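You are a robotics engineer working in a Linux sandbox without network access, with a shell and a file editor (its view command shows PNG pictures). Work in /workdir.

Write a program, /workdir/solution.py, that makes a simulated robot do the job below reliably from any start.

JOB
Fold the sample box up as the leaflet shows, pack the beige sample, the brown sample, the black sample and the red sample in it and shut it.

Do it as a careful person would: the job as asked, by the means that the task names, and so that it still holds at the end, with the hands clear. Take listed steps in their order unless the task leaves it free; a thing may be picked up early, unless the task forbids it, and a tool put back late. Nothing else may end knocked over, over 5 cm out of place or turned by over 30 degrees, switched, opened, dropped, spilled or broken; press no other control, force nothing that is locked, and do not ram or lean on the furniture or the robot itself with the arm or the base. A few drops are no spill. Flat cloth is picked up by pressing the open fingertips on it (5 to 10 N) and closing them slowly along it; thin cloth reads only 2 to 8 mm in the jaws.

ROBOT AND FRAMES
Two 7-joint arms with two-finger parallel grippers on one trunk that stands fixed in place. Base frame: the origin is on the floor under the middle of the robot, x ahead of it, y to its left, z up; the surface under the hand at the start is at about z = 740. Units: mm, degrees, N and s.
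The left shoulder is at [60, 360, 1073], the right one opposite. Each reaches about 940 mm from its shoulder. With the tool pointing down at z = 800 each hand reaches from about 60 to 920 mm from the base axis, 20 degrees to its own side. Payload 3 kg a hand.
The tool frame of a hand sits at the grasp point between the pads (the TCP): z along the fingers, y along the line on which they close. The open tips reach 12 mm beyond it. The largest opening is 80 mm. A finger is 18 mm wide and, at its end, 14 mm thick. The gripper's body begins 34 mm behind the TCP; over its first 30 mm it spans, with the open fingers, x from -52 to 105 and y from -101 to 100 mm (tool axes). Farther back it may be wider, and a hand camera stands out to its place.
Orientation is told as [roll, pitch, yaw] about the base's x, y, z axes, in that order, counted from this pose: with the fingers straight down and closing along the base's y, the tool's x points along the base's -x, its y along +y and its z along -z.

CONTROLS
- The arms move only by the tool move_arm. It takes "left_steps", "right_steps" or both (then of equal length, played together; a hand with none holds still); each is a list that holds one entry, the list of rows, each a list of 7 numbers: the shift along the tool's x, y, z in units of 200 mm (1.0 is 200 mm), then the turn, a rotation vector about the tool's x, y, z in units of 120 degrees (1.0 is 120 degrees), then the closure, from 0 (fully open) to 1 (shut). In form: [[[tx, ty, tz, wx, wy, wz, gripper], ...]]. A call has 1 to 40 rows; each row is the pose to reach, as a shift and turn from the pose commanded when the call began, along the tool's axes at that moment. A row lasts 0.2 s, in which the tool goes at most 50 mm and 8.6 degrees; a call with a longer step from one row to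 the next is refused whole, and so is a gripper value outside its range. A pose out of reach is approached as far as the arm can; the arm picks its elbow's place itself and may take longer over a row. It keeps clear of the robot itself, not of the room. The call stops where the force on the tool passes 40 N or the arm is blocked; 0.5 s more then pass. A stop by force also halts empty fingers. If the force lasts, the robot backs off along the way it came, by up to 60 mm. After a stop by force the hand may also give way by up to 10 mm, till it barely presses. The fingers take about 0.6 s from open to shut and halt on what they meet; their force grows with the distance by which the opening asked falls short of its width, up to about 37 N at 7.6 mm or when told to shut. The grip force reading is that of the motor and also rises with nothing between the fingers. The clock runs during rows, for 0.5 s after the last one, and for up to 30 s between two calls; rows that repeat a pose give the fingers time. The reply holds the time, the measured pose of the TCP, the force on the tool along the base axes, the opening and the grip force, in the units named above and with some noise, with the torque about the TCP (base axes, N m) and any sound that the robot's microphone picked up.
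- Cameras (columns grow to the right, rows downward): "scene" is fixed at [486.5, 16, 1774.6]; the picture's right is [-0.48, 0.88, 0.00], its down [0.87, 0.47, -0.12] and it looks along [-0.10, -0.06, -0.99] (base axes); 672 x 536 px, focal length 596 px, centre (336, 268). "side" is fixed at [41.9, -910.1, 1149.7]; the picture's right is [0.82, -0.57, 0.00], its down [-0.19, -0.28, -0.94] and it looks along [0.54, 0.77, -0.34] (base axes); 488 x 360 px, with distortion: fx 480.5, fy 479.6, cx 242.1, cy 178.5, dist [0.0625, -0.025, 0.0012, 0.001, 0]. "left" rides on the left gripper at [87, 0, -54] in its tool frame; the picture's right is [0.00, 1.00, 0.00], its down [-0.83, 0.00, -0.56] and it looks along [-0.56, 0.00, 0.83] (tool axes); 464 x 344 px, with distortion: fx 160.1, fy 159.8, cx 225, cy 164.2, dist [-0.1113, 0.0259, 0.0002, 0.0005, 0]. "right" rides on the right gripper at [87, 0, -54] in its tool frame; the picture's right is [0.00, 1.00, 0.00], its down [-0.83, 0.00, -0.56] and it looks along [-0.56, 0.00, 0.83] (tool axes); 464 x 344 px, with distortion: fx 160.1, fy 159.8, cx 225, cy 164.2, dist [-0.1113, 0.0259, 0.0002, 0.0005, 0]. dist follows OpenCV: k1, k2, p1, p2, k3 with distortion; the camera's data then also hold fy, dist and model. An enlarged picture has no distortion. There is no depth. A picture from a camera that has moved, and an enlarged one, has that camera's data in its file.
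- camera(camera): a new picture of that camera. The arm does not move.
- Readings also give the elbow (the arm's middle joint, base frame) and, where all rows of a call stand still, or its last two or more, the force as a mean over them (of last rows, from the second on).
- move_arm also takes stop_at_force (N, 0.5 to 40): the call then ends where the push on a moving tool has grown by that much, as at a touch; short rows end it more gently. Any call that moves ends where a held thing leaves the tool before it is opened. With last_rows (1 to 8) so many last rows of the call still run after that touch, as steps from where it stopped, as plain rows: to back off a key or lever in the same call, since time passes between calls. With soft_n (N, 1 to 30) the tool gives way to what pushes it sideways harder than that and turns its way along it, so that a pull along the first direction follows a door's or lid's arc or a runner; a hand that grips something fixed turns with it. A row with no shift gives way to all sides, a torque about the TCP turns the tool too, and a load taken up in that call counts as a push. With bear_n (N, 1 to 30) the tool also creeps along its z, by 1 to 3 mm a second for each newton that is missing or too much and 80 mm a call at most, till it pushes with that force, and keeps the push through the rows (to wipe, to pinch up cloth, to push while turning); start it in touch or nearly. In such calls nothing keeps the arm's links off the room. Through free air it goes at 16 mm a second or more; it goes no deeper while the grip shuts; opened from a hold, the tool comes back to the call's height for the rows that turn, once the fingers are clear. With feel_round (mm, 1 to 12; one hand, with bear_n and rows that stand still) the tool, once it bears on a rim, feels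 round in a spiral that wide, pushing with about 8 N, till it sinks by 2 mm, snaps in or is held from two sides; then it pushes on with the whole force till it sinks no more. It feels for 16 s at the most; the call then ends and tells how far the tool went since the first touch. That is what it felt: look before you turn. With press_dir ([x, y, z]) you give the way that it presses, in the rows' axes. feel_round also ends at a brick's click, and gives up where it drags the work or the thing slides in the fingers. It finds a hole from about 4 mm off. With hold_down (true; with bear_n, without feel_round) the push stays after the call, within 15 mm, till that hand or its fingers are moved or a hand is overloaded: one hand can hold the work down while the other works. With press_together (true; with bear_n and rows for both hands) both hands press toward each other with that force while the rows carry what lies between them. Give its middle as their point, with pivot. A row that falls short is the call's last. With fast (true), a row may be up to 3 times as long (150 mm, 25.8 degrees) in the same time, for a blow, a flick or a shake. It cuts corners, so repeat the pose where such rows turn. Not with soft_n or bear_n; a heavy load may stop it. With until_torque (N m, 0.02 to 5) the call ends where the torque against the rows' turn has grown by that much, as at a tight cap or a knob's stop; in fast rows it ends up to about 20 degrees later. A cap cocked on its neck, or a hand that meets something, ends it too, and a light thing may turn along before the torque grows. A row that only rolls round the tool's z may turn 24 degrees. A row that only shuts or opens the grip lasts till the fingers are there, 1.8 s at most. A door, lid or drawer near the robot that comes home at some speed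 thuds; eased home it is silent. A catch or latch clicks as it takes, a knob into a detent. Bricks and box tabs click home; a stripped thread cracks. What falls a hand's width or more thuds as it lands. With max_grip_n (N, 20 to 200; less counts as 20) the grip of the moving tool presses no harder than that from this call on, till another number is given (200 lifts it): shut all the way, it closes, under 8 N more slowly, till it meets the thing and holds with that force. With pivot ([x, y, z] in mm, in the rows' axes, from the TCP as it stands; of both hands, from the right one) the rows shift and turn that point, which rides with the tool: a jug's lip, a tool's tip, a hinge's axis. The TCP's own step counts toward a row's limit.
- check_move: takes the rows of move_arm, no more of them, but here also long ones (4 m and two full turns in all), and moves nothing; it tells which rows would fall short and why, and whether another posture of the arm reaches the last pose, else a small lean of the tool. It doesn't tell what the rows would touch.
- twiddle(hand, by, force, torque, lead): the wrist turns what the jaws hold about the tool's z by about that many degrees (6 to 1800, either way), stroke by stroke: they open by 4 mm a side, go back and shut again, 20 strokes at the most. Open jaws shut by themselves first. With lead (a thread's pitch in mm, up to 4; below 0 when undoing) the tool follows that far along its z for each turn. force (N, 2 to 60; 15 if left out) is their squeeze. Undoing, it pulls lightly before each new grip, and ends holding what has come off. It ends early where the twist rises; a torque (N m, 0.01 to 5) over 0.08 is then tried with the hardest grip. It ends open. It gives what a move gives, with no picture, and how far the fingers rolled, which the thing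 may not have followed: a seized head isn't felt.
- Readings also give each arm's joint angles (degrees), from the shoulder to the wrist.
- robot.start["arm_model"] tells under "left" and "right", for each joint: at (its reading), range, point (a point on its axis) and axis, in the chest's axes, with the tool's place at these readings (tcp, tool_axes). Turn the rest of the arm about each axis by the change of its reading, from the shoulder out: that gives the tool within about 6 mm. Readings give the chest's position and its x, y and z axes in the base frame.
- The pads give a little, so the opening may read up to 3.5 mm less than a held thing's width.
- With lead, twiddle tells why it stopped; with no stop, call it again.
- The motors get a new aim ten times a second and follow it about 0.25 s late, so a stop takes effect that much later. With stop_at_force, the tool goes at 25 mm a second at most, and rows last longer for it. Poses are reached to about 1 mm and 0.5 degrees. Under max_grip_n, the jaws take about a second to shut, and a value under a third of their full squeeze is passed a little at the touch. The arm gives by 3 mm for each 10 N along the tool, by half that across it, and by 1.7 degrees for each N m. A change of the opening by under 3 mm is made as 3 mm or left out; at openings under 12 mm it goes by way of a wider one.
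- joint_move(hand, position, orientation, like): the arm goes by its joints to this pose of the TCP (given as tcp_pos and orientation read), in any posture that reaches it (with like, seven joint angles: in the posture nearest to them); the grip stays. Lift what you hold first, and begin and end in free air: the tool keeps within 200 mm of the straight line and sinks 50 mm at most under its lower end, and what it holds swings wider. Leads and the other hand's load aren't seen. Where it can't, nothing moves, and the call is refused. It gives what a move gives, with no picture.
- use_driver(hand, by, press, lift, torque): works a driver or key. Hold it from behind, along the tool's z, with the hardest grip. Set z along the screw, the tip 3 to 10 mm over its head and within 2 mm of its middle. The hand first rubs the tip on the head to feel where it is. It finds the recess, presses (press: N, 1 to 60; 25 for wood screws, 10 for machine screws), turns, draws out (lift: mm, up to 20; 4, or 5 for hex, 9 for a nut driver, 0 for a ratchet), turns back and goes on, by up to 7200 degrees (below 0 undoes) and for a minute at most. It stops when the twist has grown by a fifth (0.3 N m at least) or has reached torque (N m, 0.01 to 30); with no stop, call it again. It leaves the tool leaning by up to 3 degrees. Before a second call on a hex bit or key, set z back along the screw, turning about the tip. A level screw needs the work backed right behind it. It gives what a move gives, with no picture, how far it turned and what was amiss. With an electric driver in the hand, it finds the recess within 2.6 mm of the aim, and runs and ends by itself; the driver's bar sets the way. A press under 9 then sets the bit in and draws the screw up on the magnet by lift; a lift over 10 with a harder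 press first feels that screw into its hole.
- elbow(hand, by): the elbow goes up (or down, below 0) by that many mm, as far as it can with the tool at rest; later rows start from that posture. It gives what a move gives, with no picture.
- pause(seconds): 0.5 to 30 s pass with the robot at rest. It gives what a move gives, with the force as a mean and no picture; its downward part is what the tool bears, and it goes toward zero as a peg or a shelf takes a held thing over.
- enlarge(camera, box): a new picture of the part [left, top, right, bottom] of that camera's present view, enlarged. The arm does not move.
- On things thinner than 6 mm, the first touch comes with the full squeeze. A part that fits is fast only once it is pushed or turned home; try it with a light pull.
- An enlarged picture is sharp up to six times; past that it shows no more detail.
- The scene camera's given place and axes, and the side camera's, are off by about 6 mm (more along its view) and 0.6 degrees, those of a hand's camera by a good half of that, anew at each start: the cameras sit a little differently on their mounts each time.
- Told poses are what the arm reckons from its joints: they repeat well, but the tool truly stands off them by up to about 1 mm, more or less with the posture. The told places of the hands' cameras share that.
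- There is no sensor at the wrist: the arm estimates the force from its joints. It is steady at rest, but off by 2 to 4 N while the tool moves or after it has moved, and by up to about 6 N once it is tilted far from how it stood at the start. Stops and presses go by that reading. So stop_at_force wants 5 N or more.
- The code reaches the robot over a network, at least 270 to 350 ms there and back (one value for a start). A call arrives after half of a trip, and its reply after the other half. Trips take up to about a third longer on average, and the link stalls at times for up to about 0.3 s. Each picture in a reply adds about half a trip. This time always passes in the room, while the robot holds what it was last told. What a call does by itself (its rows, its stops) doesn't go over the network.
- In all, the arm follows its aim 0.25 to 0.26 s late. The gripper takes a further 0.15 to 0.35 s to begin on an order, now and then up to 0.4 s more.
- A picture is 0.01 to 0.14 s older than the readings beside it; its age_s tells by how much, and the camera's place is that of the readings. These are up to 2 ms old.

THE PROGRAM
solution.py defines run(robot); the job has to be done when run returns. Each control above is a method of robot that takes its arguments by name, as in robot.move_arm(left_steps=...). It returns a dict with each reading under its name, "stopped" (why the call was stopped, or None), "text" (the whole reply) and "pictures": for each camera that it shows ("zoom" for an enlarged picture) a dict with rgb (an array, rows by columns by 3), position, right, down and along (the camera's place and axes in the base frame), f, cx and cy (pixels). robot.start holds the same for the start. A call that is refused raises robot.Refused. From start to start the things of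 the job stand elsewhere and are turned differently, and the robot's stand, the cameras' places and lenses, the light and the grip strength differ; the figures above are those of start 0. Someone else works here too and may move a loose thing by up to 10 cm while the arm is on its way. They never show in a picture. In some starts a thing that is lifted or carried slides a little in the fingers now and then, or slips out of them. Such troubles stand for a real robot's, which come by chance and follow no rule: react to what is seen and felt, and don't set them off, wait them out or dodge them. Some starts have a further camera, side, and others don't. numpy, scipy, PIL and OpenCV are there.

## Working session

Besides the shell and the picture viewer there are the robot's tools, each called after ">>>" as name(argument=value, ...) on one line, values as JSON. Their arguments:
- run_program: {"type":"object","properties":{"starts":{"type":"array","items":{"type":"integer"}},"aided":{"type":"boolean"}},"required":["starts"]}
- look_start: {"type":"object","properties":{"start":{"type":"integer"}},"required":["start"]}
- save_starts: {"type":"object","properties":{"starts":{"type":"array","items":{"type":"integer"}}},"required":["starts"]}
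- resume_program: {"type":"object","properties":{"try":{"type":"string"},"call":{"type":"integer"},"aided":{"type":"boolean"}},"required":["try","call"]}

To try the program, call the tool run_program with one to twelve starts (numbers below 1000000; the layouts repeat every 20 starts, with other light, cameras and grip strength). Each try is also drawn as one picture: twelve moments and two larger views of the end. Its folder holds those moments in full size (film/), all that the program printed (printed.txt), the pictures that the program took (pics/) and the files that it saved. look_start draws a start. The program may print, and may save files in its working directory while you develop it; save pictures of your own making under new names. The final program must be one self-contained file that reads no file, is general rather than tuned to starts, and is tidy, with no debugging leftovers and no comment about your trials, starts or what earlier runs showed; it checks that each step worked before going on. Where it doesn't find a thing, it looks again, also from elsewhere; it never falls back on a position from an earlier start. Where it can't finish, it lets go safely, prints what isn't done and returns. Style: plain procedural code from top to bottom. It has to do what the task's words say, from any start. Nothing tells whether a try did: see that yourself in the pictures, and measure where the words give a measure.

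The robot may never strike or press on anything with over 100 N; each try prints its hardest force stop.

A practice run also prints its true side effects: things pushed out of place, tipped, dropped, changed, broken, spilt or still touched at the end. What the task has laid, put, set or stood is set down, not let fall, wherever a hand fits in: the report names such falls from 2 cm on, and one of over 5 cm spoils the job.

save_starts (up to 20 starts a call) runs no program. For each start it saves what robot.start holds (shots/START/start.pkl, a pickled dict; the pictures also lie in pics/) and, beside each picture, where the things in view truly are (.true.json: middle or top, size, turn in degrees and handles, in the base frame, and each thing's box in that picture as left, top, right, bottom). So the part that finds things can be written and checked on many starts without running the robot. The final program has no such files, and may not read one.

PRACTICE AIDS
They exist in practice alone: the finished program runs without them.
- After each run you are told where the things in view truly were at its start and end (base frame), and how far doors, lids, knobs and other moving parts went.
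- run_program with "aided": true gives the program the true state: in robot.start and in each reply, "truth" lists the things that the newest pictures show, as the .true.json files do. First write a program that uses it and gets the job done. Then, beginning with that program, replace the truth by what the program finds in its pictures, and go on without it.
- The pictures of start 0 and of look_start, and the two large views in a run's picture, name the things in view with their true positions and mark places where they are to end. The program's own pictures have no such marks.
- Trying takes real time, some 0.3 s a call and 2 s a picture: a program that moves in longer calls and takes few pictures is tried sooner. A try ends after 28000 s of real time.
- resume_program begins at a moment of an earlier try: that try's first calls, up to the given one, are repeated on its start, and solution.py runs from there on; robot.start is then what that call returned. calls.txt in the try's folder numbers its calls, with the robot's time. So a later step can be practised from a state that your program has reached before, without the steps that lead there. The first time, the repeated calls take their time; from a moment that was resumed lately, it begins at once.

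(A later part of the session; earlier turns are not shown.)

```bash
cd /workdir && for f in dev/model.py dev/kin.py dev/e1.py dev/e2.py dev/e3.py dev/e4_shut.py dev/e5.py dev/mk.sh dev/res.sh dev/sum.sh dev/tops.py dev/chk.py; do echo "#### $f"; cat $f; done; nproc; free -g
```

```text
#### dev/model.py
import numpy as np
from scipy.spatial.transform import Rotation as Rot
# Franka chain in the right arm's convention; the left arm is its mirror image
RANGE=np.array([[-164,164],[-99,99],[-164,164],[6,174],[-164,164],[-33,179],[-209,119.]])
DH=[(0,0,0),(0,0,-90),(0,316,90),(82.5,0,90),(-82.5,384,-90),(0,0,90),(88,0,90)]
M=np.diag([1,-1,1.])
def frames(q):
    f=np.radians([q[0],q[1],q[2],-q[3],q[4],180-q[5],q[6]+45])
    T=np.eye(4); T[:3,3]=[60,-360,1073]; out=[]
    for (a,d,al),t in zip(DH,f):
        ca,sa,c,s=np.cos(np.radians(al)),np.sin(np.radians(al)),np.cos(t),np.sin(t)
        T=T@np.array([[c,-s,0,a],[s*ca,c*ca,-sa,-d*sa],[s*sa,c*sa,ca,d*ca],[0,0,0,1]]); out.append(T)
    E=np.eye(4); E[:3,:3]=Rot.from_euler('z',135,degrees=True).as_matrix(); E[2,3]=207
    out.append(T@E); return out
SG=np.array([1,1,1,-1,1,-1,1])
def fk(h,q):
    T=frames(q)[-1]; p,R=T[:3,3],T[:3,:3]
    return (p,R) if h=='right' else (M@p,M@R@M)
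def ik(h,p,R,q,bias=0.15,it=40,rest=None):
    if h=='left': p,R=M@p,M@R@M
    q=np.array(q,float)
    for k in range(it):
        F=frames(q); T=F[-1]
        e=np.r_[(p-T[:3,3])/300,Rot.from_matrix(R@T[:3,:3].T).as_rotvec()]
        J=np.array([np.r_[np.cross(f[:3,2],T[:3,3]-f[:3,3])/300,f[:3,2]]*s for f,s in zip(F[:7],SG)]).T
        Ji=J.T@np.linalg.inv(J@J.T+1e-4*np.eye(6))
        dq=Ji@e
        if k<3 and bias:
            g=np.zeros(7); g[2]=-np.radians(q[2]-(q[0] if rest is None else rest)*0.4); g[4]=-0.3*np.radians(q[4])
            dq+=(np.eye(7)-Ji@J)@g*bias
        n=np.abs(dq).max()
        if n>0.2: dq*=0.2/n
        q=np.clip(q+np.degrees(dq),RANGE[:,0],RANGE[:,1])
        if k>=3 and np.linalg.norm(e)<3e-4: break
    return q,np.linalg.norm(e[:3])*300,np.degrees(np.linalg.norm(e[3:]))
def cap(a,b,r,n=None):
    a,b=np.array(a,float),np.array(b,float); n=n or max(2,int(np.linalg.norm(b-a)/(0.5*r))+1)
    return [np.r_[a+(b-a)*t,r] for t in np.linspace(0,1,n)]
LINK={0:cap([0,0,-190],[0,0,0],65),1:cap([0,0,-65],[0,0,65],62)+cap([0,0,0],[0,-190,0],60),2:cap([0,0,-120],[0,0,-70],60)+cap([0,0,-70],[82,55,0],58),
 3:cap([0,0,-55],[0,0,55],58)+cap([0,0,55],[-82,70,0],58)+cap([-82,70,0],[-82,120,0],58),
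 4:cap([0,0,-260],[0,20,-200],58)+cap([0,55,-190],[0,95,-60],36)+cap([0,70,0],[0,82,0],52),
 5:cap([0,0,-5],[0,0,10],50)+cap([0,0,8],[88,10,0],48)+cap([88,-15,0],[88,45,0],46),
 6:cap([0,0,60],[0,0,80],45)}
LINK={k:np.array(v) for k,v in LINK.items()}
def handboxes(w):
    B=[([-21,-101,-44],[21,101,-34]),([-28,-103,-80],[28,103,-44]),([-32,-103,-126],[32,103,-80]),([-28,-100,-155],[28,100,-126]),([-52,-16,-92],[-26,16,-53]),([68,-16,-73],[106,16,-34]),([55,-6,-90],[80,6,-62]),([28,-6,-112],[58,6,-80])]
    for s in (1,-1):
        for lo,hi in (([-9,0,-6],[9,14,12]),([-10,7,-14],[10,20,-6]),([-10.5,10,-34],[10.5,26,-14])):
            y=sorted([s*(w/2+lo[1]),s*(w/2+hi[1])]); B.append(([lo[0],y[0],lo[2]],[hi[0],y[1],hi[2]]))
    return np.array(B,float)
_c={}
def handpts(w,step=12):
    k=(round(w/4),step)
    if k not in _c:
        P=[]
        for lo,hi in handboxes(w):
            g=np.stack(np.meshgrid(*[np.linspace(a,b,max(2,int((b-a)/step)+1)) for a,b in zip(lo,hi)]),-1).reshape(-1,3)
            P.append(g[((g==lo)|(g==hi)).any(1)])
        _c[k]=np.vstack(P)
    return _c[k]
def spheres(h,q):
    F=frames(q); S=np.vstack([np.c_[v[:,:3]@F[k][:3,:3].T+F[k][:3,3],v[:,3],np.full(len(v),k+1)] for k,v in LINK.items()])
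    if h=='left': S[:,1]*=-1
    return S
def boxdist(P,p,R,B):
    L=(P-p)@R; d=np.maximum(B[None,:,0]-L[:,None],L[:,None]-B[None,:,1])
    return np.linalg.norm(np.maximum(d,0),axis=2)+np.minimum(d.max(2),0)
def clearance(ql,qr,wl,wr):
    A,B=spheres('left',ql),spheres('right',qr); pl,Rl=fk('left',ql); pr,Rr=fk('right',qr)
    D=np.linalg.norm(A[:,None,:3]-B[None,:,:3],axis=2)-A[:,None,3]-B[None,:,3]; i,j=np.unravel_index(D.argmin(),D.shape)
    c=[(D.min(),f'L{A[i,4]:.0f}-R{B[j,4]:.0f}')]
    D=boxdist(A[:,:3],pr,Rr,handboxes(wr)).min(1)-A[:,3]; c.append((D.min(),f'L{A[D.argmin(),4]:.0f}-Rhand'))
    D=boxdist(B[:,:3],pl,Rl,handboxes(wl)).min(1)-B[:,3]; c.append((D.min(),f'Lhand-R{B[D.argmin(),4]:.0f}'))
    if np.linalg.norm(pl-pr)<330:
        D=boxdist(handpts(wl)@Rl.T+pl,pr,Rr,handboxes(wr)); c.append((D.min(),f'Lhand-Rhand{np.unravel_index(D.argmin(),D.shape)[1]}'))
    return min(c)
if __name__=='__main__':
    import pickle
    np.set_printoptions(precision=2,suppress=True)
    for i in (0,5):
        d=pickle.load(open(f'/workdir/shots/{i}/start.pkl','rb'))
        for h in ('left','right'): print(fk(h,d['arm_model'][h]['at']),d[h+'_tcp_pos'])
    from lib import *
    setbox([467,-171],-21)
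    for X,z in ((66,15),(60,54),(80,25),(143,0)):
        l=P([-40,0,6],rot('y',-20),60); r=P([X,0,z],rot('z',180),40)
        ql,qr=[30,0,10,130,0,50,30],[10,0,5,130,0,50,-130]
        for k in range(8): ql=ik('left',l[0],l[1],ql)[0]; qr=ik('right',r[0],r[1],qr)[0]
        print(X,z,ql,qr,clearance(ql,qr,60,40))
#### dev/kin.py
import numpy as np
from scipy.spatial.transform import Rotation as Rot
from model import RANGE,DH,M,SG,LINK,handboxes,handpts,boxdist
E7=np.eye(4); E7[:3,:3]=Rot.from_euler('z',135,degrees=True).as_matrix(); E7[2,3]=207
def frames(q):
    f=np.radians(q*SG+[0,0,0,0,0,180,45]); N=len(q)
    T=np.tile(np.eye(4),(N,1,1)); T[:,:3,3]=[60,-360,1073]; out=[]
    for k,(a,d,al) in enumerate(DH):
        ca,sa,c,s=np.cos(np.radians(al)),np.sin(np.radians(al)),np.cos(f[:,k]),np.sin(f[:,k])
        A=np.zeros((N,4,4)); A[:,0,0]=c; A[:,0,1]=-s; A[:,0,3]=a; A[:,1,0]=s*ca; A[:,1,1]=c*ca; A[:,1,2]=-sa; A[:,1,3]=-d*sa
        A[:,2,0]=s*sa; A[:,2,1]=c*sa; A[:,2,2]=ca; A[:,2,3]=d*ca; A[:,3,3]=1
        T=T@A; out.append(T)
    out.append(T@E7); return np.stack(out,1)
def ik(h,p,R,q,free=np.ones(7),it=30):
    if h=='left': p,R=M@p,M@R@M
    q=np.array(q,float)
    for k in range(it):
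        F=frames(q); T=F[:,7]
        e=np.c_[(p-T[:,:3,3])/300,Rot.from_matrix(R@T[:,:3,:3].transpose(0,2,1)).as_rotvec()]
        if np.abs(e).max()<3e-4: break
        z=F[:,:7,:3,2]; J=(np.concatenate([np.cross(z,T[:,None,:3,3]-F[:,:7,:3,3])/300,z],2)*(SG*free)[:,None])
        dq=(J@np.linalg.solve(J.transpose(0,2,1)@J+1e-4*np.eye(6),e[...,None]))[...,0]
        dq*=np.minimum(1,0.25/(np.abs(dq).max(1,keepdims=True)+1e-9)); q=np.clip(q+np.degrees(dq),RANGE[:,0],RANGE[:,1])
    return q,np.linalg.norm(e,axis=1)*300
def postures(h,p,R,q3s):
    pp,RR=(M@p,M@R@M) if h=='left' else (p,R)
    az=np.degrees(np.arctan2(pp[1]+360,pp[0]-60)); yaw=np.degrees(np.arctan2(-RR[1,0],-RR[0,0])); yaw=(yaw+110)%360-110
    q=np.array([[az-0.7*s,35,s,120,-0.7*s,35,az-yaw+0.6*s] for s in q3s],float)
    return ik(h,p,R,q,np.array([1,1,0,1,1,1,1.]),60)
def follow(h,q,poses):
    Q=[];E=[]; a=poses[0]
    for b in poses:
        rv=Rot.from_matrix(a[1].T@b[1]).as_rotvec(); n=max(1,int(np.linalg.norm(b[0]-a[0])/30+np.linalg.norm(rv)/0.2))
        for t in np.arange(1,n+1)/n:
            ps=(a[0]+(b[0]-a[0])*t,a[1]@Rot.from_rotvec(rv*t).as_matrix(),b[2])
            q,e=ik(h,ps[0],ps[1],q,it=6); Q.append((q,ps)); E.append(e)
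        a=b
    return Q,np.max(E,0)
def spheres(h,q):
    F=frames(q); S=np.concatenate([np.concatenate([np.einsum('kj,nij->nki',v[:,:3],F[:,k,:3,:3])+F[:,None,k,:3,3],np.broadcast_to(v[:,3:],(len(q),len(v),1))],2) for k,v in LINK.items() if k>=2],1)
    if h=='left': S[...,1]*=-1
    return S
def tobox(S,pose): return (boxdist(S[...,:3].reshape(-1,3),pose[0],pose[1],handboxes(pose[2])).min(1).reshape(S.shape[:2])-S[...,3]).min(1)
def handgap(a,b): return boxdist(handpts(a[2])@a[1].T+a[0],b[0],b[1],handboxes(b[2])).min()
def pairgap(ha,qa,pa,hb,qb,pb):
    A,B=spheres(ha,qa),spheres(hb,qb)
    D=(np.linalg.norm(A[:,None,:,None,:3]-B[None,:,None,:,:3],axis=4)-A[:,None,:,None,3]-B[None,:,None,:,3]).min((2,3))
    return np.minimum(D,np.minimum(tobox(A,pb)[:,None],tobox(B,pa)[None]))
def margin(q): return np.minimum(q-RANGE[:,0],RANGE[:,1]-q).min(1)
#### dev/e1.py
def main(robot):
    init(robot); setbox(); S['both']=1
    HL=O(0,0,10); RR=O(90,-5); RL=O(-90,5)
    post('right',P([150,-55,120],RR,0))
    post('left',P([0,95,120],HL,80))
    hold('left',0,95,HL)
    sidefold('right',1,-55,RR,top=144,wait=6,key="sF")
    sidefold('right',-1,-55,RR,top=144,wait=6,key="sN")
    truebox()
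    ear('right',-1,-1,RR,130)
    ear('right',1,-1,RR,135)
    go(right=[up('right',120),P([60,-130,120],RR,0)],tag='away')
    go(left=[up('left',30),up('left',120),P([0,200,120],HL,80)],tag='away')
    truebox()
    post('left',P([100,130,120],RL,0))
    post('right',P([0,-110,120],HL,80))
    hold('right',0,-110,HL,n=20)
    ear('left',1,1,RL,135)
    ear('left',-1,1,RL,130)
    go(left=[up('left',120),P([-50,200,120],RL,0)],tag='away')
    go(right=[up('right',30),up('right',80)],tag='away')
    shot('ears',(0,0,40),170)
    shot('ears',(0,0,40),170,'scene')
#### dev/e2.py
def main(robot):
    init(robot); setbox(); S['both']=1
    ss=sorted(samples(robot.start),key=lambda s:s['centre'][0])
    for s,x in zip(ss,(430,520,700,610)): carry(s,x,330)
    go(left=PW(520,300,120,0,80))
    H=O(0)
    post('right',P([0,0,80],H,80))
    go(right=P([0,0,8],H,80)); go(right=P([0,0,0],H,80),mm=3,tag='press')
    setbox([520,0],0)
    go(right=P([0,0,0],H,80),mm=12,deg=2,hold=2,tag='drag')
    go(right=P([0,0,80],H,80),tag='up')
    shot('drag',(0,0,0),300,'scene')
#### dev/e3.py
def main(robot):
    init(robot); S['both']=1
    setbox(); S['cmd']['right']=S['cmd']['right'][:2]+(0,); S['cmd']['left']=S['cmd']['left'][:2]+(0,)
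    G=lambda w,**k: go(right=w,**k)
    go(left=[LF(75,85),LF(75,60)],hold=1); go(left=LF(75,48),mm=2,hold=1,tag='hold')
    G([XF(-260,110,35)]+[XF(*chain(b,l,r),t) for b,l,r,t in((40,6,132,35),(55,10,132,32),(70,15,130,28),(84,24,128,25),(89,38,125,25))],mm=10,hold=1,tag='s1')
    go(left=[LF(80,65),LF(125,80,22)],tag='off')
    G([XF(*chain(b,l,r),t) for b,l,r,t in((89,48,115,25),(89,58,102,25),(89,68,90,25))],mm=8,hold=1,tag='s2')
    shot('s2',(0,30,60),120)
    go(left=[LF(100,90,22),LF(82,86,22),LF(70,80,22),LF(64,76,22)],mm=6,hold=1,tag='tuck')
    shot('tuck',(0,30,60),120)
    go(left=[LF(66,66,22),LF(68,57,22)],right=[XF(*chain(89,l,90),25) for l in (73,78)],mm=4,hold=1,tag='s3')
    shot('s3',(0,30,60),120)
    go(left=[LF(80,60,22),LF(150,90,22)],mm=10,tag='away')
    G([XF(*chain(90,84,100),20),XF(*chain(90,96,110),15)],mm=4,hold=1,stop_at_force=25,tag='s4')
    pause(8)
    shot('s4',(0,0,60),150)
    G(up('right',170),tag='off'); pause(5); pause(30)
    shot('off',(0,0,60),150)
#### dev/e4_shut.py
def main(robot):
    init(robot); S['both']=1
    setbox(); S['cmd']['right']=S['cmd']['right'][:2]+(0,); S['cmd']['left']=S['cmd']['left'][:2]+(0,)
    G=lambda w,**k: go(right=w,**k)
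    go(left=[LF(75,85),LF(75,60)],hold=1); go(left=LF(75,48),mm=2,hold=1,tag='hold')
    G([XF(-260,110,35)]+[XF(*chain(b,l,r),t) for b,l,r,t in((40,6,132,35),(55,10,132,32),(70,15,130,28),(84,24,128,25),(89,38,125,25))],mm=10,hold=1,tag='s1')
    go(left=[LF(80,65),LF(125,80,22)],tag='off')
    G([XF(*chain(b,l,r),t) for b,l,r,t in((89,48,115,25),(89,58,102,25),(89,68,90,25))],mm=8,hold=1,tag='s2')
    shot('s2',(0,30,60),120)
    go(left=[LF(100,90,22),LF(82,86,22),LF(70,80,22),LF(64,76,22)],mm=6,hold=1,tag='tuck')
    shot('tuck',(0,30,60),120)
    go(left=[LF(66,66,22),LF(68,57,22)],right=[XF(*chain(89,l,90),25) for l in (73,78)],mm=4,hold=1,tag='s3')
    shot('s3',(0,30,60),120)
    go(left=[LF(80,60,22),LF(150,90,22)],mm=10,tag='away')
    G([XF(*chain(90,84,100),20),XF(*chain(90,96,110),15)],mm=4,hold=1,stop_at_force=25,tag='s4')
    pause(8)
    shot('s4',(0,0,60),150)
    G(up('right',170),tag='off'); pause(5); pause(30)
    shot('off',(0,0,60),150)
#### dev/e5.py
def main(robot):
    init(robot); setbox([0,0],0); D=[]
    def snap(h,tag):
        r=robot.camera(camera=h); note(r); D.append((tag,h,r['pictures'][h],meas(S['last'],h),S['last'][h+'_gripper_width'],r.get('truth')))
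    for x,t in ((620,0),(470,20)):
        go(left=P([x,200,335],O(0,0,t),80),right=P([x,-200,335],O(0,0,t),80),mm=48,hold=2)
        for h in ('left','right'): snap(h,'survey')
    ss=[]
    for d in D:
        for s in d[5]:
            if s['name']=='sample' and all(np.linalg.norm(np.array(s['centre'])-q['centre'])>5 for q in ss): ss.append(s)
    go(right=P([480,-420,300],O(0),80),mm=48)
    for s in ss:
        c=s['centre']
        if not 380<np.hypot(c[0]-60,c[1]-360)<700: continue
        a=(s['yaw']+135)%180-135
        go(left=PW(c[0],c[1],110,a,80),mm=48,hold=2); snap('left','hover110')
        go(left=PW(c[0],c[1],35,a,80),mm=48,hold=2); snap('left','hover35'); go(left=up('left',110))
    pickle.dump(D,open('data.pkl','wb'))
#### dev/mk.sh
#!/bin/bash
cd /workdir; (sed '/^if __name__/,$d' dev/model.py; grep -v '^from model' dev/kin.py; cat dev/lib.py "$@") > solution.py; python3 -m py_compile solution.py
#### dev/res.sh
#!/bin/bash
cd /workdir; date +%T; python3 dev/view.py; tail -n ${1:-60} $(ls -d runs/* | tail -1)/log.txt
#### dev/sum.sh
#!/bin/bash
# compact log of the last run; $1 = grep pattern
cd /workdir; d=$(ls -d runs/* | tail -1); date +%T; python3 dev/view.py >/dev/null; tail -1 $d/calls.txt
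grep -E "${1:-.}" $d/log.txt | sed -E 's/err\[[^]]*\] //g; s/ [LR] F\[[^]]*\]//; s/ +/ /g; s/stopped in row [0-9]+ \([a-z]+ hand\): the force on the tool //; s/changed by as much as was asked; the c/touch/; s/ tilt0//' | sed -E "s/ (${2:-xxxx})=[-0-9]+//g" | cut -c1-190
#### dev/tops.py
import pickle, json, numpy as np, cv2
def proj(p,X):
    d=X-p['position']; z=d@p['along']; x=d@p['right']/z; y=d@p['down']/z
    if 'dist' in p:
        k1,k2,p1,p2,k3=p['dist']; r=x*x+y*y; f=1+k1*r+k2*r*r
        x,y=x*f+2*p1*x*y+p2*(r+2*x*x), y*f+p1*(r+2*y*y)+2*p2*x*y
    return p['cx']+p['f']*x, p['cy']+p.get('fy',p['f'])*y
s=0.36
tiles=[]
for i in range(20):
    d=pickle.load(open(f'shots/{i}/start.pkl','rb')); p=d['pictures']['scene']
    Y,X=np.meshgrid(np.arange(600,-760,-1/s),np.arange(1050,100,-1/s))
    u,v=proj(p,np.stack([X,Y,np.full_like(X,740)],-1))
    im=cv2.remap(p['rgb'],u.astype('f4'),v.astype('f4'),cv2.INTER_LINEAR)[...,::-1].copy()
    px=lambda x,y:(int((600-y)*s),int((1050-x)*s))
    for x in range(200,1001,200): cv2.line(im,px(x,600),px(x,560),(0,255,255),1); cv2.putText(im,str(x),px(x,555),0,0.3,(0,255,255))
    cv2.line(im,px(100,0),px(1050,0),(0,255,255),1)
    for sy in (360,-360): cv2.circle(im,px(60,sy),int(760*s),(255,0,255),1)
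    cv2.putText(im,str(i),(440,20),0,0.7,(0,0,255),2)
    tiles.append(im)
M=np.vstack([np.hstack(tiles[k:k+4]) for k in range(0,20,4)]); cv2.imwrite('/tmp/tops.png',M)
#### dev/chk.py
import sys,glob; sys.path.insert(0,'dev')
from model import *
np.set_printoptions(precision=0,suppress=True,linewidth=200)
d=sorted(glob.glob('runs/*'))[-1] if len(sys.argv)<2 else glob.glob(f'runs/{sys.argv[1]}*')[0]
for l in np.loadtxt(d+'/joints.txt'):
    L,R=l[1:17],l[17:33]; c=clearance(L[6:13],R[6:13],40,40)
    print(int(l[0]),L[:3],L[6:13],R[:3],R[6:13],round(c[0]),c[1])
2
               total        used        free      shared  buff/cache   available
Mem:               3           0           3           0           0           3
Swap:              0           0           0
```

```bash
cd /workdir && for r in 032 033 034 035 041 042 043 044; do echo "=== $r"; ls runs/${r}_start18 | tr '\n' ' ' | cut -c1-300; echo; done; cat runs/044_start18/log.txt | cut -c1-260
```

```text
=== 032
calls.txt film film.png joints.txt log.txt pics printed.txt solution.py v060_s.png 

=== 033
calls.txt film film.png joints.txt log.txt pics printed.txt solution.py v005_roll1.png v008_roll2.png v011_roll4.png 

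=== 034
calls.txt film film.png joints.txt log.txt pics printed.txt solution.py v006_c2.png v009_c4.png v012_up.png 

=== 035
calls.txt film film.png joints.txt log.txt pics printed.txt solution.py v011_c4.png v014_up.png 

=== 041
calls.txt film film.png joints.txt log.txt pics printed.txt solution.py 

=== 042
calls.txt film film.png joints.txt log.txt pics printed.txt solution.py v103_packed.png 

=== 043
calls.txt film film.png joints.txt log.txt pics printed.txt solution.py v008_lift.png v010_wall.png v063_packed.png v066_s1.png 

=== 044
calls.txt film film.png joints.txt log.txt pics printed.txt solution.py v007_s2.png v009_tuck.png v011_s3.png v015_s4.png v019_off.png 

[1]  543.1 L tip[ 0.8 82.7 55.6] err[ 0.7 -0.3 -0.2] F[ 1.   1.  -0.8] w0.0 g19 R F[ 1.5  0.4 -1.3] | sF=90 sN=89 efN=90 ebF=86 fw=89 top=84 in=95 lid=4 flap=76 wN=90  box[0. 0. 1.] dy0 tilt0 | 
[2] hold 545.5 L tip[ 0.6 82.  48.9] err[ 0.6 -0.9  5.1] F[-3.   2.9 12.8] w0.0 g19 R F[ 1.5  0.4 -1.2] | sF=90 sN=89 efN=90 ebF=86 fw=90 top=84 in=95 lid=4 flap=76 wN=90  box[0. 0. 1.] dy0 tilt0 | 
[3] s1 554.0 L F[-1.6  3.3 12. ] R tip[ -0.5 -17.  145.2] err[-0.5 -0.6  0.1] F[ 1.8 -1.  -0.7] w0.0 g17 | sF=90 sN=89 efN=90 fw=90 top=84 in=95 lid=36 flap=76 wF=91 wN=90  box[0. 0. 2.] dy0 tilt0 | 
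[4] off 555.5 L tip[  0.2 133.4  76.5] err[ 0.1  0.  -0.2] F[ 1.   1.5 -1.3] w0.0 g19 R F[ 2.6  0.3 -1. ] | efN=90 ebN=90 fw=89 top=84 in=95 bw=90 lid=33 flap=76 wF=91 wN=90  box[0.3 9.  1. ] dy0 tilt0 | 
[5] s2 558.4 L F[ 1.2  1.3 -1.2] R tip[-0.3 -8.7 81.2] err[-0.3 -0.5  0.4] F[0.6 0.7 0.4] w0.0 g17 | efN=90 ebN=90 fw=89 top=84 in=95 bw=90 lid=62 flap=76 wF=91 wN=90  box[-0.5 13.   1. ] dy0 tilt0 | 
[7] shot s2  | efN=90 ebN=90 fw=89 top=84 in=95 bw=90 lid=62 flap=76 wF=91 wN=90  box[-0.5 13.   1. ] dy0 tilt0 | 
[8] tuck 563.4 L tip[ 0.5 71.9 73. ] err[ 0.5 -0.4  0.3] F[ 1.1  2.8 -0.7] w0.0 g18 R F[ 2.9 -0.8 -0.7] | efN=90 ebN=90 fw=89 top=84 in=95 bw=90 lid=62 flap=123 wF=91 wN=90  box[ 0.5 13.   1. ] dy0 tilt0 | 
[9] shot tuck  | efN=90 ebN=90 fw=89 top=84 in=95 bw=90 lid=62 flap=123 wF=91 wN=90  box[ 0.5 13.   1. ] dy0 tilt0 | 
[10] s3 566.4 L tip[ 0.9 76.9 53.1] err[ 0.8  0.6 -0.6] F[-0.1  3.9 -2.3] w0.0 g18 R tip[ 0.2 -4.1 69.6] err[ 0.2 -0.9  3.6] F[ 0.2 -1.9  6.6] w0.0 g17 | efN=90 ebN=90 fw=89 top=84 in=95 bw=90 lid=74 flap=125 wF=91 wN=90  box[ 0.5 14.   1. ] dy0 tilt0 | 
[11] shot s3  | efN=90 ebN=90 fw=89 top=84 in=95 bw=90 lid=74 flap=125 wF=91 wN=90  box[ 0.5 14.   1. ] dy0 tilt0 | 
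[12] away 570.0 L tip[  0.1 157.8  86.5] err[ 0.1 -0.5 -0.2] F[ 0.1  1.3 -2. ] w0.0 g19 R F[ 1.4 -0.2  1. ] | sF=90 ebF=90 ebN=90 fw=89 top=84 bw=90 lid=78 flap=96 wF=91 wN=90  box[-0.5 13.   1. ] dy0 tilt0 | 
[13] s4 573.0 L F[0.9 0.8 0.5] R tip[ 2.2 17.  50.1] err[0. 0. 0.] F[0.5 0.5 1.5] w0.0 g17 | ebF=90 ebN=90 fw=89 top=84 in=95 bw=90 lid=92 flap=88 wF=91 wN=90  box[ 2.  28.9  1. ] dy0 tilt0 | stopped in row 11 (right hand): the force on the tool changed by as 
[14] pause 581.9 L F[0.8 0.9 0.4] R F[ 0.3 -0.1  2.3] | ebF=90 ebN=90 fw=89 top=84 in=95 bw=90 lid=92 flap=88 wF=91 wN=90  box[ 2.  28.9  1. ] dy0 tilt0 | 
[15] shot s4  | ebF=90 ebN=90 fw=89 top=84 in=95 bw=90 lid=92 flap=88 wF=91 wN=90  box[ 2.  28.9  1. ] dy0 tilt0 | 
[16] off 584.2 L F[ 0.6  1.2 -0.1] R tip[  2.9  15.5 169.8] err[ 0.6 -1.5 -0.7] F[ 1.4  0.1 -0.2] w0.0 g18 | sN=89 efN=90 fw=89 top=84 in=95 bw=87 lid=92 flap=88 wF=91 wN=90  box[ 2.  28.9  1. ] dy0 tilt0 | 
[17] pause 590.0 L F[0.4 1.3 0.1] R F[ 1.4  0.2 -0.3] | sN=89 efN=90 fw=89 top=84 in=95 bw=87 lid=92 flap=88 wF=91 wN=90  box[ 2.  28.9  1. ] dy0 tilt0 | 
[18] pause 620.9 L F[0.4 1.3 0. ] R F[ 1.4  0.4 -0.2] | sN=89 efN=90 fw=89 top=84 in=95 bw=87 lid=92 flap=88 wF=91 wN=90  box[ 2.  28.9  1. ] dy0 tilt0 | 
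[19] shot off  | sN=89 efN=90 fw=89 top=84 in=95 bw=87 lid=92 flap=88 wF=91 wN=90  box[ 2.  28.9  1. ] dy0 tilt0 | 
```

```bash
cd /workdir && for r in 032 033 035 041 042 043; do echo "=== $r"; awk '/^def main/{f=1} f' runs/${r}_start18/solution.py; done
```

```text
=== 032
def main(robot):
    init(robot); S['both']=1
    setbox(); RR=O(90,-5); S['cmd']['right']=S['cmd']['right'][:2]+(0,)
    sidefold('right',1,-55,RR,key="sF")
    sidefold('right',-1,-55,RR,key="sN")
    truebox()
    ear('right',-1,-1,90); ear('right',1,-1,90)
    go(right=[up('right',100),P([60,-130,100],RR,36)],tag='away')
    lift('left'); go(left=[up('left',100),P([0,200,100],O(0,0,10),80)],tag='away'); truebox()
    post('left',P([80,130,100],O(-90,5),36))
    HR=O(180,0,-10); post('right',P([0,-100,100],HR,80))
    hold('right',0,-100,HR,80,28)
    ear('left',1,1,-90); ear('left',-1,1,-90)
    nudge('left',-1,52,-90); nudge('left',1,52,-90)
    go(left=P([60,200,100],O(-90,5),36),tag='away')
    post('left',P([45,230,100],O(0),0)); truebox()
    frontwall()
    shot('s',(0,60,30),150)
=== 033
def main(robot):
    init(robot); S['both']=1
    setbox()
    h='left'; G=lambda p,**k: go(**{h:p},**k)
    B=lambda Y,z,t=25: F(Y,z,t,70,58,10,14)
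    C=lambda Y,z,t,w: F(Y,z,t,w,58,10)
    G([B(150,125),B(150,70),B(118,78)],mm=20,hold=1,tag='behind')
    G([B(90,84),B(68,78)],mm=8,hold=1,tag='roll0')
    G([B(53,64)],mm=8,hold=1,tag='roll1')
    shot('roll1',(0,90,50),120)
    G([C(48,53,25,70)],mm=8,hold=1,tag='roll2')
    G([C(48,53,25,44)],mm=3,hold=3,tag='roll2b')
    shot('roll2',(0,90,50),120)
    G([C(43,40,12,44)],mm=5,hold=1,tag='roll3')
    G([C(42,25,0,44)],mm=5,hold=1,tag='roll4')
    shot('roll4',(0,90,50),120)
=== 035
def main(robot):
    init(robot); S['both']=1
    setbox()
    h='left'; G=lambda p,**k: go(**{h:p},**k)
    C=lambda Y,z,t,w: F(Y,z,t,w,52,5)
    G([C(50,16,0,34)],mm=3,hold=2,tag='c1')
    G([C(54,10,0,30)],mm=3,hold=2,tag='c2')
    T=lambda Y,z,t: P([52,Y,z],O(0,t,5),0)
    G([T(73,10,0)],mm=3,hold=8,tag='c3')
    G([T(78,10,0)],mm=2,hold=4,tag='c4')
    G([T(78,14,0)],mm=2,hold=4,tag='c5')
    G([T(80,14,8)],deg=2,hold=4,tag='c6')
    G([T(80,14,-6)],deg=2,hold=4,tag='c7')
    G([T(80,14,8)],deg=2,hold=4,tag='c8')
    G([T(78,12,0)],deg=2,hold=4,tag='c9')
    shot('c4',(0,70,30),100)
    G([C(57,14,0,40)],hold=3,tag='open')
    G([C(57,80,0,40)],hold=3,tag='up')
    shot('up',(0,70,30),100)
=== 041
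def main(robot):
    init(robot); S['both']=1
    setbox(); log(S['cmd'])
    go(left=[shift('left',[0,0,0],34)],tag='open'); go(left=up('left',75)); go(left=P([40,78,75],O(0,0,10),0),hold=2)
    go(left=P([40,78,54],O(0,0,10),0),hold=1)
    go(left=P([40,78,38],O(0,0,10),0),mm=2,stop_at_force=20,tag='click')
    go(left=[P([40,78,90],O(0,0,10),0),P([0,150,110],O(-90),0)])
    lift('right'); go(right=[up('right',100),P([0,-300,110],O(90),0)]); truebox()
    hold('left',0,-165,O(-90,15),0,28,4.5,110)
    for sg,key in ((1,'wF'),(-1,'wN')): fold('right',(sg*81.8,-240),(sg,0),38,O(90,-8),156,6,key)
    go(right=P([0,-350,80],O(135),0))
    fold('right',(50,-281.7),(0,-1),38.3,O(180,0,5),134,4,'flap',O(180,-10,5))
    lift('left'); go(left=up('left',100)); truebox()
    HL=O(-90,30)
    go(left=[P([87,50,90],HL,30),P([87,50,32],HL,30)],hold=1,tag='at side')
    go(left=P([87,50,32],HL,0),tag='grip')
    G=lambda w,**k: go(right=w,**k)
    G([up('right',90),GF(0,0,-18,40,80),GF(0,0,-18,40)],hold=1,tag='at flap')
    G(GF(0,0,-18),tag='grip')
    G([GF(1.3*a,0.7*a,-18+2*a) for a in (5,10,15,20,25,30)],mm=20,hold=5,tag='lift')
    G(GF(39,21,42,60),tag='open')
    G([GF(39,21,42,60,60),GF(39,21,10,0,80)],mm=15,hold=1,tag='off')
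    post('right',XF(-320,130,20))
    G([XF(-310,28,22)],mm=25,hold=1,tag='low')
    G([XF(-262,30,22)]+[XF(*chain(b,l,r),t) for b,l,r,t in((18,20,125,25),(32,28,120,30))],mm=12,hold=1,tag='lift')
    G([XF(*chain(b,l,r),t) for b,l,r,t in((50,30,105,35),(70,24,75,40),(90,22,45,40))],mm=12,hold=25,tag='wall')
    G([XF(-190,80,40),XF(-270,90,40),XF(-290,130,30)],mm=25,hold=1,tag='rel')
    go(left=shift('left',[0,0,0],30),tag='open'); go(left=[P([87,50,90],HL,30),P([0,200,110],O(-90),80)]); truebox()
    for X,Y,yaw in ((-49,7,0),(49,7,0),(0,7,0),(0,-52,-90)):
        ss=sorted([s for s in samples(robot.camera(camera='scene'))+samples(robot.camera(camera='left')) if s['centre'][1]>200],key=lambda s:s['centre'][0]); S['n']+=2
        pack(ss[0],X,Y,yaw)
    go(left=P([0,230,110],O(-90),0)); truebox()
    shot('packed',(0,-40,60),200)
=== 042
def main(robot):
    init(robot); S['both']=1
    setbox();
    go(left=[shift('left',[0,0,0],34)],tag='open'); go(left=up('left',75)); go(left=P([40,78,75],O(0,0,10),0),hold=2)
    go(left=P([40,78,54],O(0,0,10),0),hold=1)
    go(left=P([40,78,38],O(0,0,10),0),mm=2,stop_at_force=20,tag='click')
    go(left=[P([40,78,90],O(0,0,10),0),P([0,150,110],O(-90),0)])
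    lift('right'); go(right=[up('right',100),P([0,-300,110],O(90),0)]); truebox()
    hold('left',0,-165,O(-90,15),0,28,4.5,110)
    for sg,key in ((1,'wF'),(-1,'wN')): fold('right',(sg*81.8,-240),(sg,0),38,O(90,-8),156,6,key)
    go(right=P([0,-350,80],O(135),0))
    fold('right',(50,-281.7),(0,-1),38.3,O(180,0,5),134,4,'flap',O(180,-10,5))
    lift('left'); go(left=up('left',100)); truebox()
    HL=O(-90,30)
    go(left=[P([87,50,90],HL,30),P([87,50,32],HL,30)],hold=1,tag='at side')
    go(left=P([87,50,32],HL,0),tag='grip')
    G=lambda w,**k: go(right=w,**k)
    G([up('right',90),GF(0,0,-18,40,80),GF(0,0,-18,40)],hold=1,tag='at flap')
    G(GF(0,0,-18),tag='grip')
    G([GF(1.3*a,0.7*a,-18+2*a) for a in (5,10,15,20,25,30)],mm=20,hold=5,tag='lift')
    G(GF(39,21,42,60),tag='open')
    G([GF(39,21,42,60,60),GF(39,21,10,0,80)],mm=15,hold=1,tag='off')
    post('right',XF(-320,130,20))
    G([XF(-310,28,22)],mm=25,hold=1,tag='low')
    G([XF(-262,30,22)]+[XF(*chain(b,l,r),t) for b,l,r,t in((18,20,125,25),(32,28,120,30))],mm=12,hold=1,tag='lift')
    G([XF(*chain(b,l,r),t) for b,l,r,t in((50,30,105,35),(70,24,75,40),(90,22,45,40))],mm=12,hold=25,tag='wall')
    G([XF(-190,80,40),XF(-270,90,40),XF(-290,130,30)],mm=25,hold=1,tag='rel')
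    go(left=shift('left',[0,0,0],30),tag='open'); go(left=[P([87,50,90],HL,30),P([0,200,110],O(-90),80)]); truebox()
    for X,Y,yaw in ((-49,7,0),(49,7,0),(0,7,0),(0,-52,-90)):
        ss=sorted([s for s in samples(robot.camera(camera='scene'))+samples(robot.camera(camera='left')) if s['centre'][1]>200],key=lambda s:s['centre'][0]); S['n']+=2
        pack(ss[0],X,Y,yaw)
    go(left=P([0,230,110],O(-90),0)); truebox()
    shot('packed',(0,-40,60),200)
=== 043
def main(robot):
    init(robot); S['both']=1
    setbox(); S['cmd']['right']=S['cmd']['right'][:2]+(0,); S['cmd']['left']=S['cmd']['left'][:2]+(0,)
    HL=O(-90,30)
    G=lambda w,**k: go(right=w,**k)
    G([GF(0.72*b,0.28*b,min(45,b-16)) for b in range(10,81,10)],mm=20,hold=10,tag='lift')
    G([GF(0.8*b,0.2*b,min(45,b-14)) for b in range(70,19,-10)],mm=25,hold=1,tag='back')
    G(GF(16,4,6,50),tag='open')
    G([GF(16,4,6,50,70),GF(16,4,6,0,90)],mm=25,hold=1,tag='off')
    G([P([0,-330,150],O(135),0),XF(-310,120,40),XF(-300,52,40)],mm=30,hold=1,tag='low')
    G([XF(*chain(b,l,r),t) for b,l,r,t in((16,4,140,40),(26,8,135,40),(38,12,130,40),(50,15,125,40))],mm=12,hold=1,tag='lift')
    shot('lift',(0,-80,60),200)
    G([XF(*chain(b,l,r),t) for b,l,r,t in((62,18,115,40),(74,20,85,40),(88,22,50,40))],mm=12,hold=25,tag='wall')
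    shot('wall',(0,-80,60),200)
    G([XF(*chain(b,l,r),t) for b,l,r,t in((70,18,85,40),(55,14,115,40),(38,10,130,40))]+[XF(-290,100,40),XF(-300,150,25)],mm=25,hold=1,tag='rel')
    go(left=shift('left',[0,0,0],30),tag='open'); go(left=[P([87,50,90],HL,30),P([0,200,110],O(-90),80)]); truebox()
    for X,Y,yaw in ((-49,7,0),(49,7,0),(0,7,0),(0,-52,-90)):
        ss=sorted([s for s in samples(robot.camera(camera='scene'))+samples(robot.camera(camera='left')) if s['centre'][1]>200],key=lambda s:s['centre'][0]); S['n']+=2
        pack(ss[0],X,Y,yaw)
    go(left=LF(170,110,15)); truebox()
    shot('packed',(0,-40,60),200)
    G([XF(-260,110,35)]+[XF(*chain(b,l,r),t) for b,l,r,t in((40,12,130,35),(55,15,128,32),(70,18,124,28),(84,27,118,25),(89,40,108,25),(89,52,98,25),(89,64,90,25))],mm=10,hold=1,tag='s1')
    shot('s1',(0,0,60),150)
```

```bash
cd /workdir && python3 - <<'E'
import pickle,json
d=pickle.load(open('shots/5/start.pkl','rb'))
print([k for k in d]); print(d['text'][:1500])
import glob
j=json.load(open(glob.glob('shots/5/pics/*scene.true.json')[0]))
for t in j['things']: print(t)
E
head -c 1500 runs/045_start5/printed.txt; cat runs/045_start5/calls.txt | head; ls runs/045_start5 runs/045_start5/pics runs/045_start5/film; du -sh runs; df -h . | tail -1
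```

```text
['stopped', 'text', 'clock', 'left_tcp_pos', 'left_orientation', 'left_ft_force', 'left_torque', 'left_gripper_width', 'left_grip_force', 'left_joint angles', 'left_elbow', 'right_tcp_pos', 'right_orientation', 'right_ft_force', 'right_torque', 'right_gripper_width', 'right_grip_force', 'right_joint angles', 'right_elbow', 'chest position', 'chest axes', 'pictures', 'arm_model']
clock: 0.0
left_tcp_pos: [569.4, 307.1, 1032.4]
left_orientation: [0.0, 0.1, -0.1]
left_ft_force: [0.0, 0.0, 0.0]
left_torque: [0.0, 0.0, 0.0]
left_gripper_width: 80.0
left_grip_force: 0.0
left_joint angles: [4.2, -3.5, 1.8, 128.7, 0.1, 54.9, 5.8]
left_elbow: [123.0, 352.9, 1393.0]
right_tcp_pos: [615.3, -240.5, 1071.1]
right_orientation: [0.0, 0.0, 0.0]
right_ft_force: [0.0, 0.0, 0.0]
right_torque: [0.0, 0.0, 0.0]
right_gripper_width: 80.0
right_grip_force: 0.0
right_joint angles: [7.2, 3.5, 5.1, 114.2, -0.3, 62.3, 12.4]
right_elbow: [159.0, -339.9, 1382.9]
chest position: [-0.1, 0.0, 1073.1]
chest axes: [[1.0, 0.0, 0.0], [0.0, 1.0, 0.0], [0.0, 0.0, 1.0]]
{'name': 'sample box', 'centre': [388.0, -197.0, 741.0], 'size': [173.0, 163.0, 3.0], 'yaw': 174.0, 'tilt': 0, 'foot_top_z': [740.0, 743.0], 'box': [333, 170, 438, 275]}
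{'name': 'sample', 'centre': [542.0, 206.0, 749.0], 'size': [66.0, 45.0, 18.0], 'yaw': 38.0, 'tilt': 0, 'foot_top_z': [740.0, 758.0], 'box': [149, 220, 191, 255]}
{'name': 'sample box inside', 'top': [388.0, -199.0, 743.0], 'size': [146.0, 126.0], 'yaw': 174.0}
{'name': 'sample', 'centre': [336.0, 262.0, 749.0], 'size': [66.0, 45.0, 18.0], 'yaw': 175.0, 'tilt': 0, 'foot_top_z': [740.0, 758.0], 'box': [167, 323, 201, 363]}
{'name': 'sample', 'centre': [448.0, 137.0, 749.0], 'size': [66.0, 45.0, 18.0], 'yaw': 74.0, 'tilt': 0, 'foot_top_z': [740.0, 758.0], 'box': [202, 250, 239, 279]}
{'name': 'sample', 'centre': [356.0, 118.0, 749.0], 'size': [66.0, 45.0, 18.0], 'yaw': -160.0, 'tilt': 0, 'foot_top_z': [740.0, 758.0], 'box': [228, 282, 268, 322]}
{'name': 'leaflet', 'centre': [706.0, -84.0, 873.0], 'size': [420.0, 193.0, 265.0], 'yaw': -83.0, 'tilt': 0, 'foot_top_z': [740.0, 1005.0], 'box': [120, 0, 378, 200]}
{'name': 'sample box left side', 'centre': [498.0, -209.0, 741.0], 'moves': 'turns', 'axis': [-0.11, -0.99, 0.0], 'pivot': [474.0, -207.0, 741.0], 'now': 0.0, 'shut_open': [90.0, 0.0], 'box': [326, 151, 406, 195]}
{'name': 'sample box left back ear', 'centre': [486.0, -313.0, 741.0], 'handles': [[474.0, -332.0, 741.0]], 'moves': 'turns', 'axis': [-0.99, 0.11, 0.0], 'pivot': [490.0, -287.0, 741.0], 'now': 0.0, 'shut_open': [90.0, 0.0], 'box': [398, 146, 430, 170]}
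{'name': 'sample box left front ear', 'centre': [509.0, -102.0, 741.0], 'handles': [[502.0, -79.0, 741.0]], 'moves': 'turns', 'axis': [0.99, -0.11, 0.0], 'pivot': [507.0, -132.0, 741.0], 'now': -0.0, 'shut_open': [90.0, 0.0], 'box': [301, 175, 334, 203]}
{'name': 'sample box left lid wing', 'centre': [465.0, -415.0, 741.0], 'handles': [[477.0, -427.0, 741.0]], 'moves': 'turns', 'axis': [-0.11, -0.99, 0.0], 'pivot': [447.0, -410.0, 741.0], 'now': 0.0, 'shut_open': [90.0, 0.0], 'box': [432, 129, 495, 164]}
{'name': 'sample box back wall', 'centre': [377.0, -302.0, 741.0], 'moves': 'turns', 'axis': [-0.99, 0.11, 0.0], 'pivot': [379.0, -278.0, 741.0], 'now': -0.0, 'shut_open': [90.0, 0.0], 'box': [407, 163, 460, 248]}
{'name': 'sample box front wall', 'centre': [400.0, -93.0, 741.0], 'moves': 'turns', 'axis': [0.99, -0.11, 0.0], 'pivot': [397.0, -116.0, 741.0], 'now': -0.0, 'shut_open': [90.0, 0.0], 'box': [310, 195, 361, 283]}
{'name': 'sample box wall top', 'centre': [403.0, -66.0, 741.0], 'moves': 'turns', 'axis': [0.99, -0.11, 0.0], 'pivot': [402.0, -69.0, 741.0], 'now': -0.0, 'shut_open': [90.0, 0.0], 'box': [308, 204, 338, 282]}
{'name': 'sample box inner wall', 'centre': [405.0, -40.0, 741.0], 'handles': [[407.0, -25.0, 741.0]], 'moves': 'turns', 'axis': [0.99, -0.11, 0.0], 'pivot': [403.0, -63.0, 741.0], 'now': 0.0, 'shut_open': [90.0, 0.0], 'box': [288, 205, 335, 288]}
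{'name': 'sample box lid', 'centre': [366.0, -401.0, 741.0], 'moves': 'turns', 'axis': [-0.99, 0.11, 0.0], 'pivot': [374.0, -325.0, 741.0], 'now': 0.0, 'shut_open': [90.0, 0.0], 'box': [430, 142, 529, 239]}
1 1.7 s move_arm
2 2.0 s camera
3 2.5 s camera
4 4.7 s move_arm
5 5.1 s camera
6 5.6 s camera
7 7.6 s move_arm
8 10.0 s move_arm
9 10.3 s camera
10 12.1 s move_arm
runs/045_start5:
calls.txt
data.pkl
film
film.png
joints.txt
log.txt
pics
printed.txt
solution.py

runs/045_start5/film:
00_0s.png
01_0s.png
02_5s.png
03_5s.png
04_10s.png
05_10s.png
06_19s.png
07_19s.png
08_27s.png
09_27s.png
10_31s.png
11_31s.png

runs/045_start5/pics:
000_left.json
000_left.png
000_right.json
000_right.png
000_scene.json
000_scene.png
000_side.json
000_side.png
002_left.json
002_left.png
003_right.json
003_right.png
005_left.json
005_left.png
007_right.json
007_right.png
010_left.json
010_left.png
013_left.json
013_left.png
017_left.json
017_left.png
019_left.json
019_left.png
023_left.json
023_left.png
025_left.json
025_left.png
373M	runs
/dev/vda        252G  1.9G   80G   3% /
```

```bash
cd /workdir && python3 - <<'E'
import pickle,numpy as np,cv2
rows=[]
for s in (5,12,19):
    D=pickle.load(open(f'runs/045_start{s}/data.pkl','rb'))
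    rows.append(np.hstack([d[2]['rgb'] for d in D[:4]]))
cv2.imwrite('/tmp/v.png',np.vstack(rows)[...,::-1])
E
```

```text
(no output)
```

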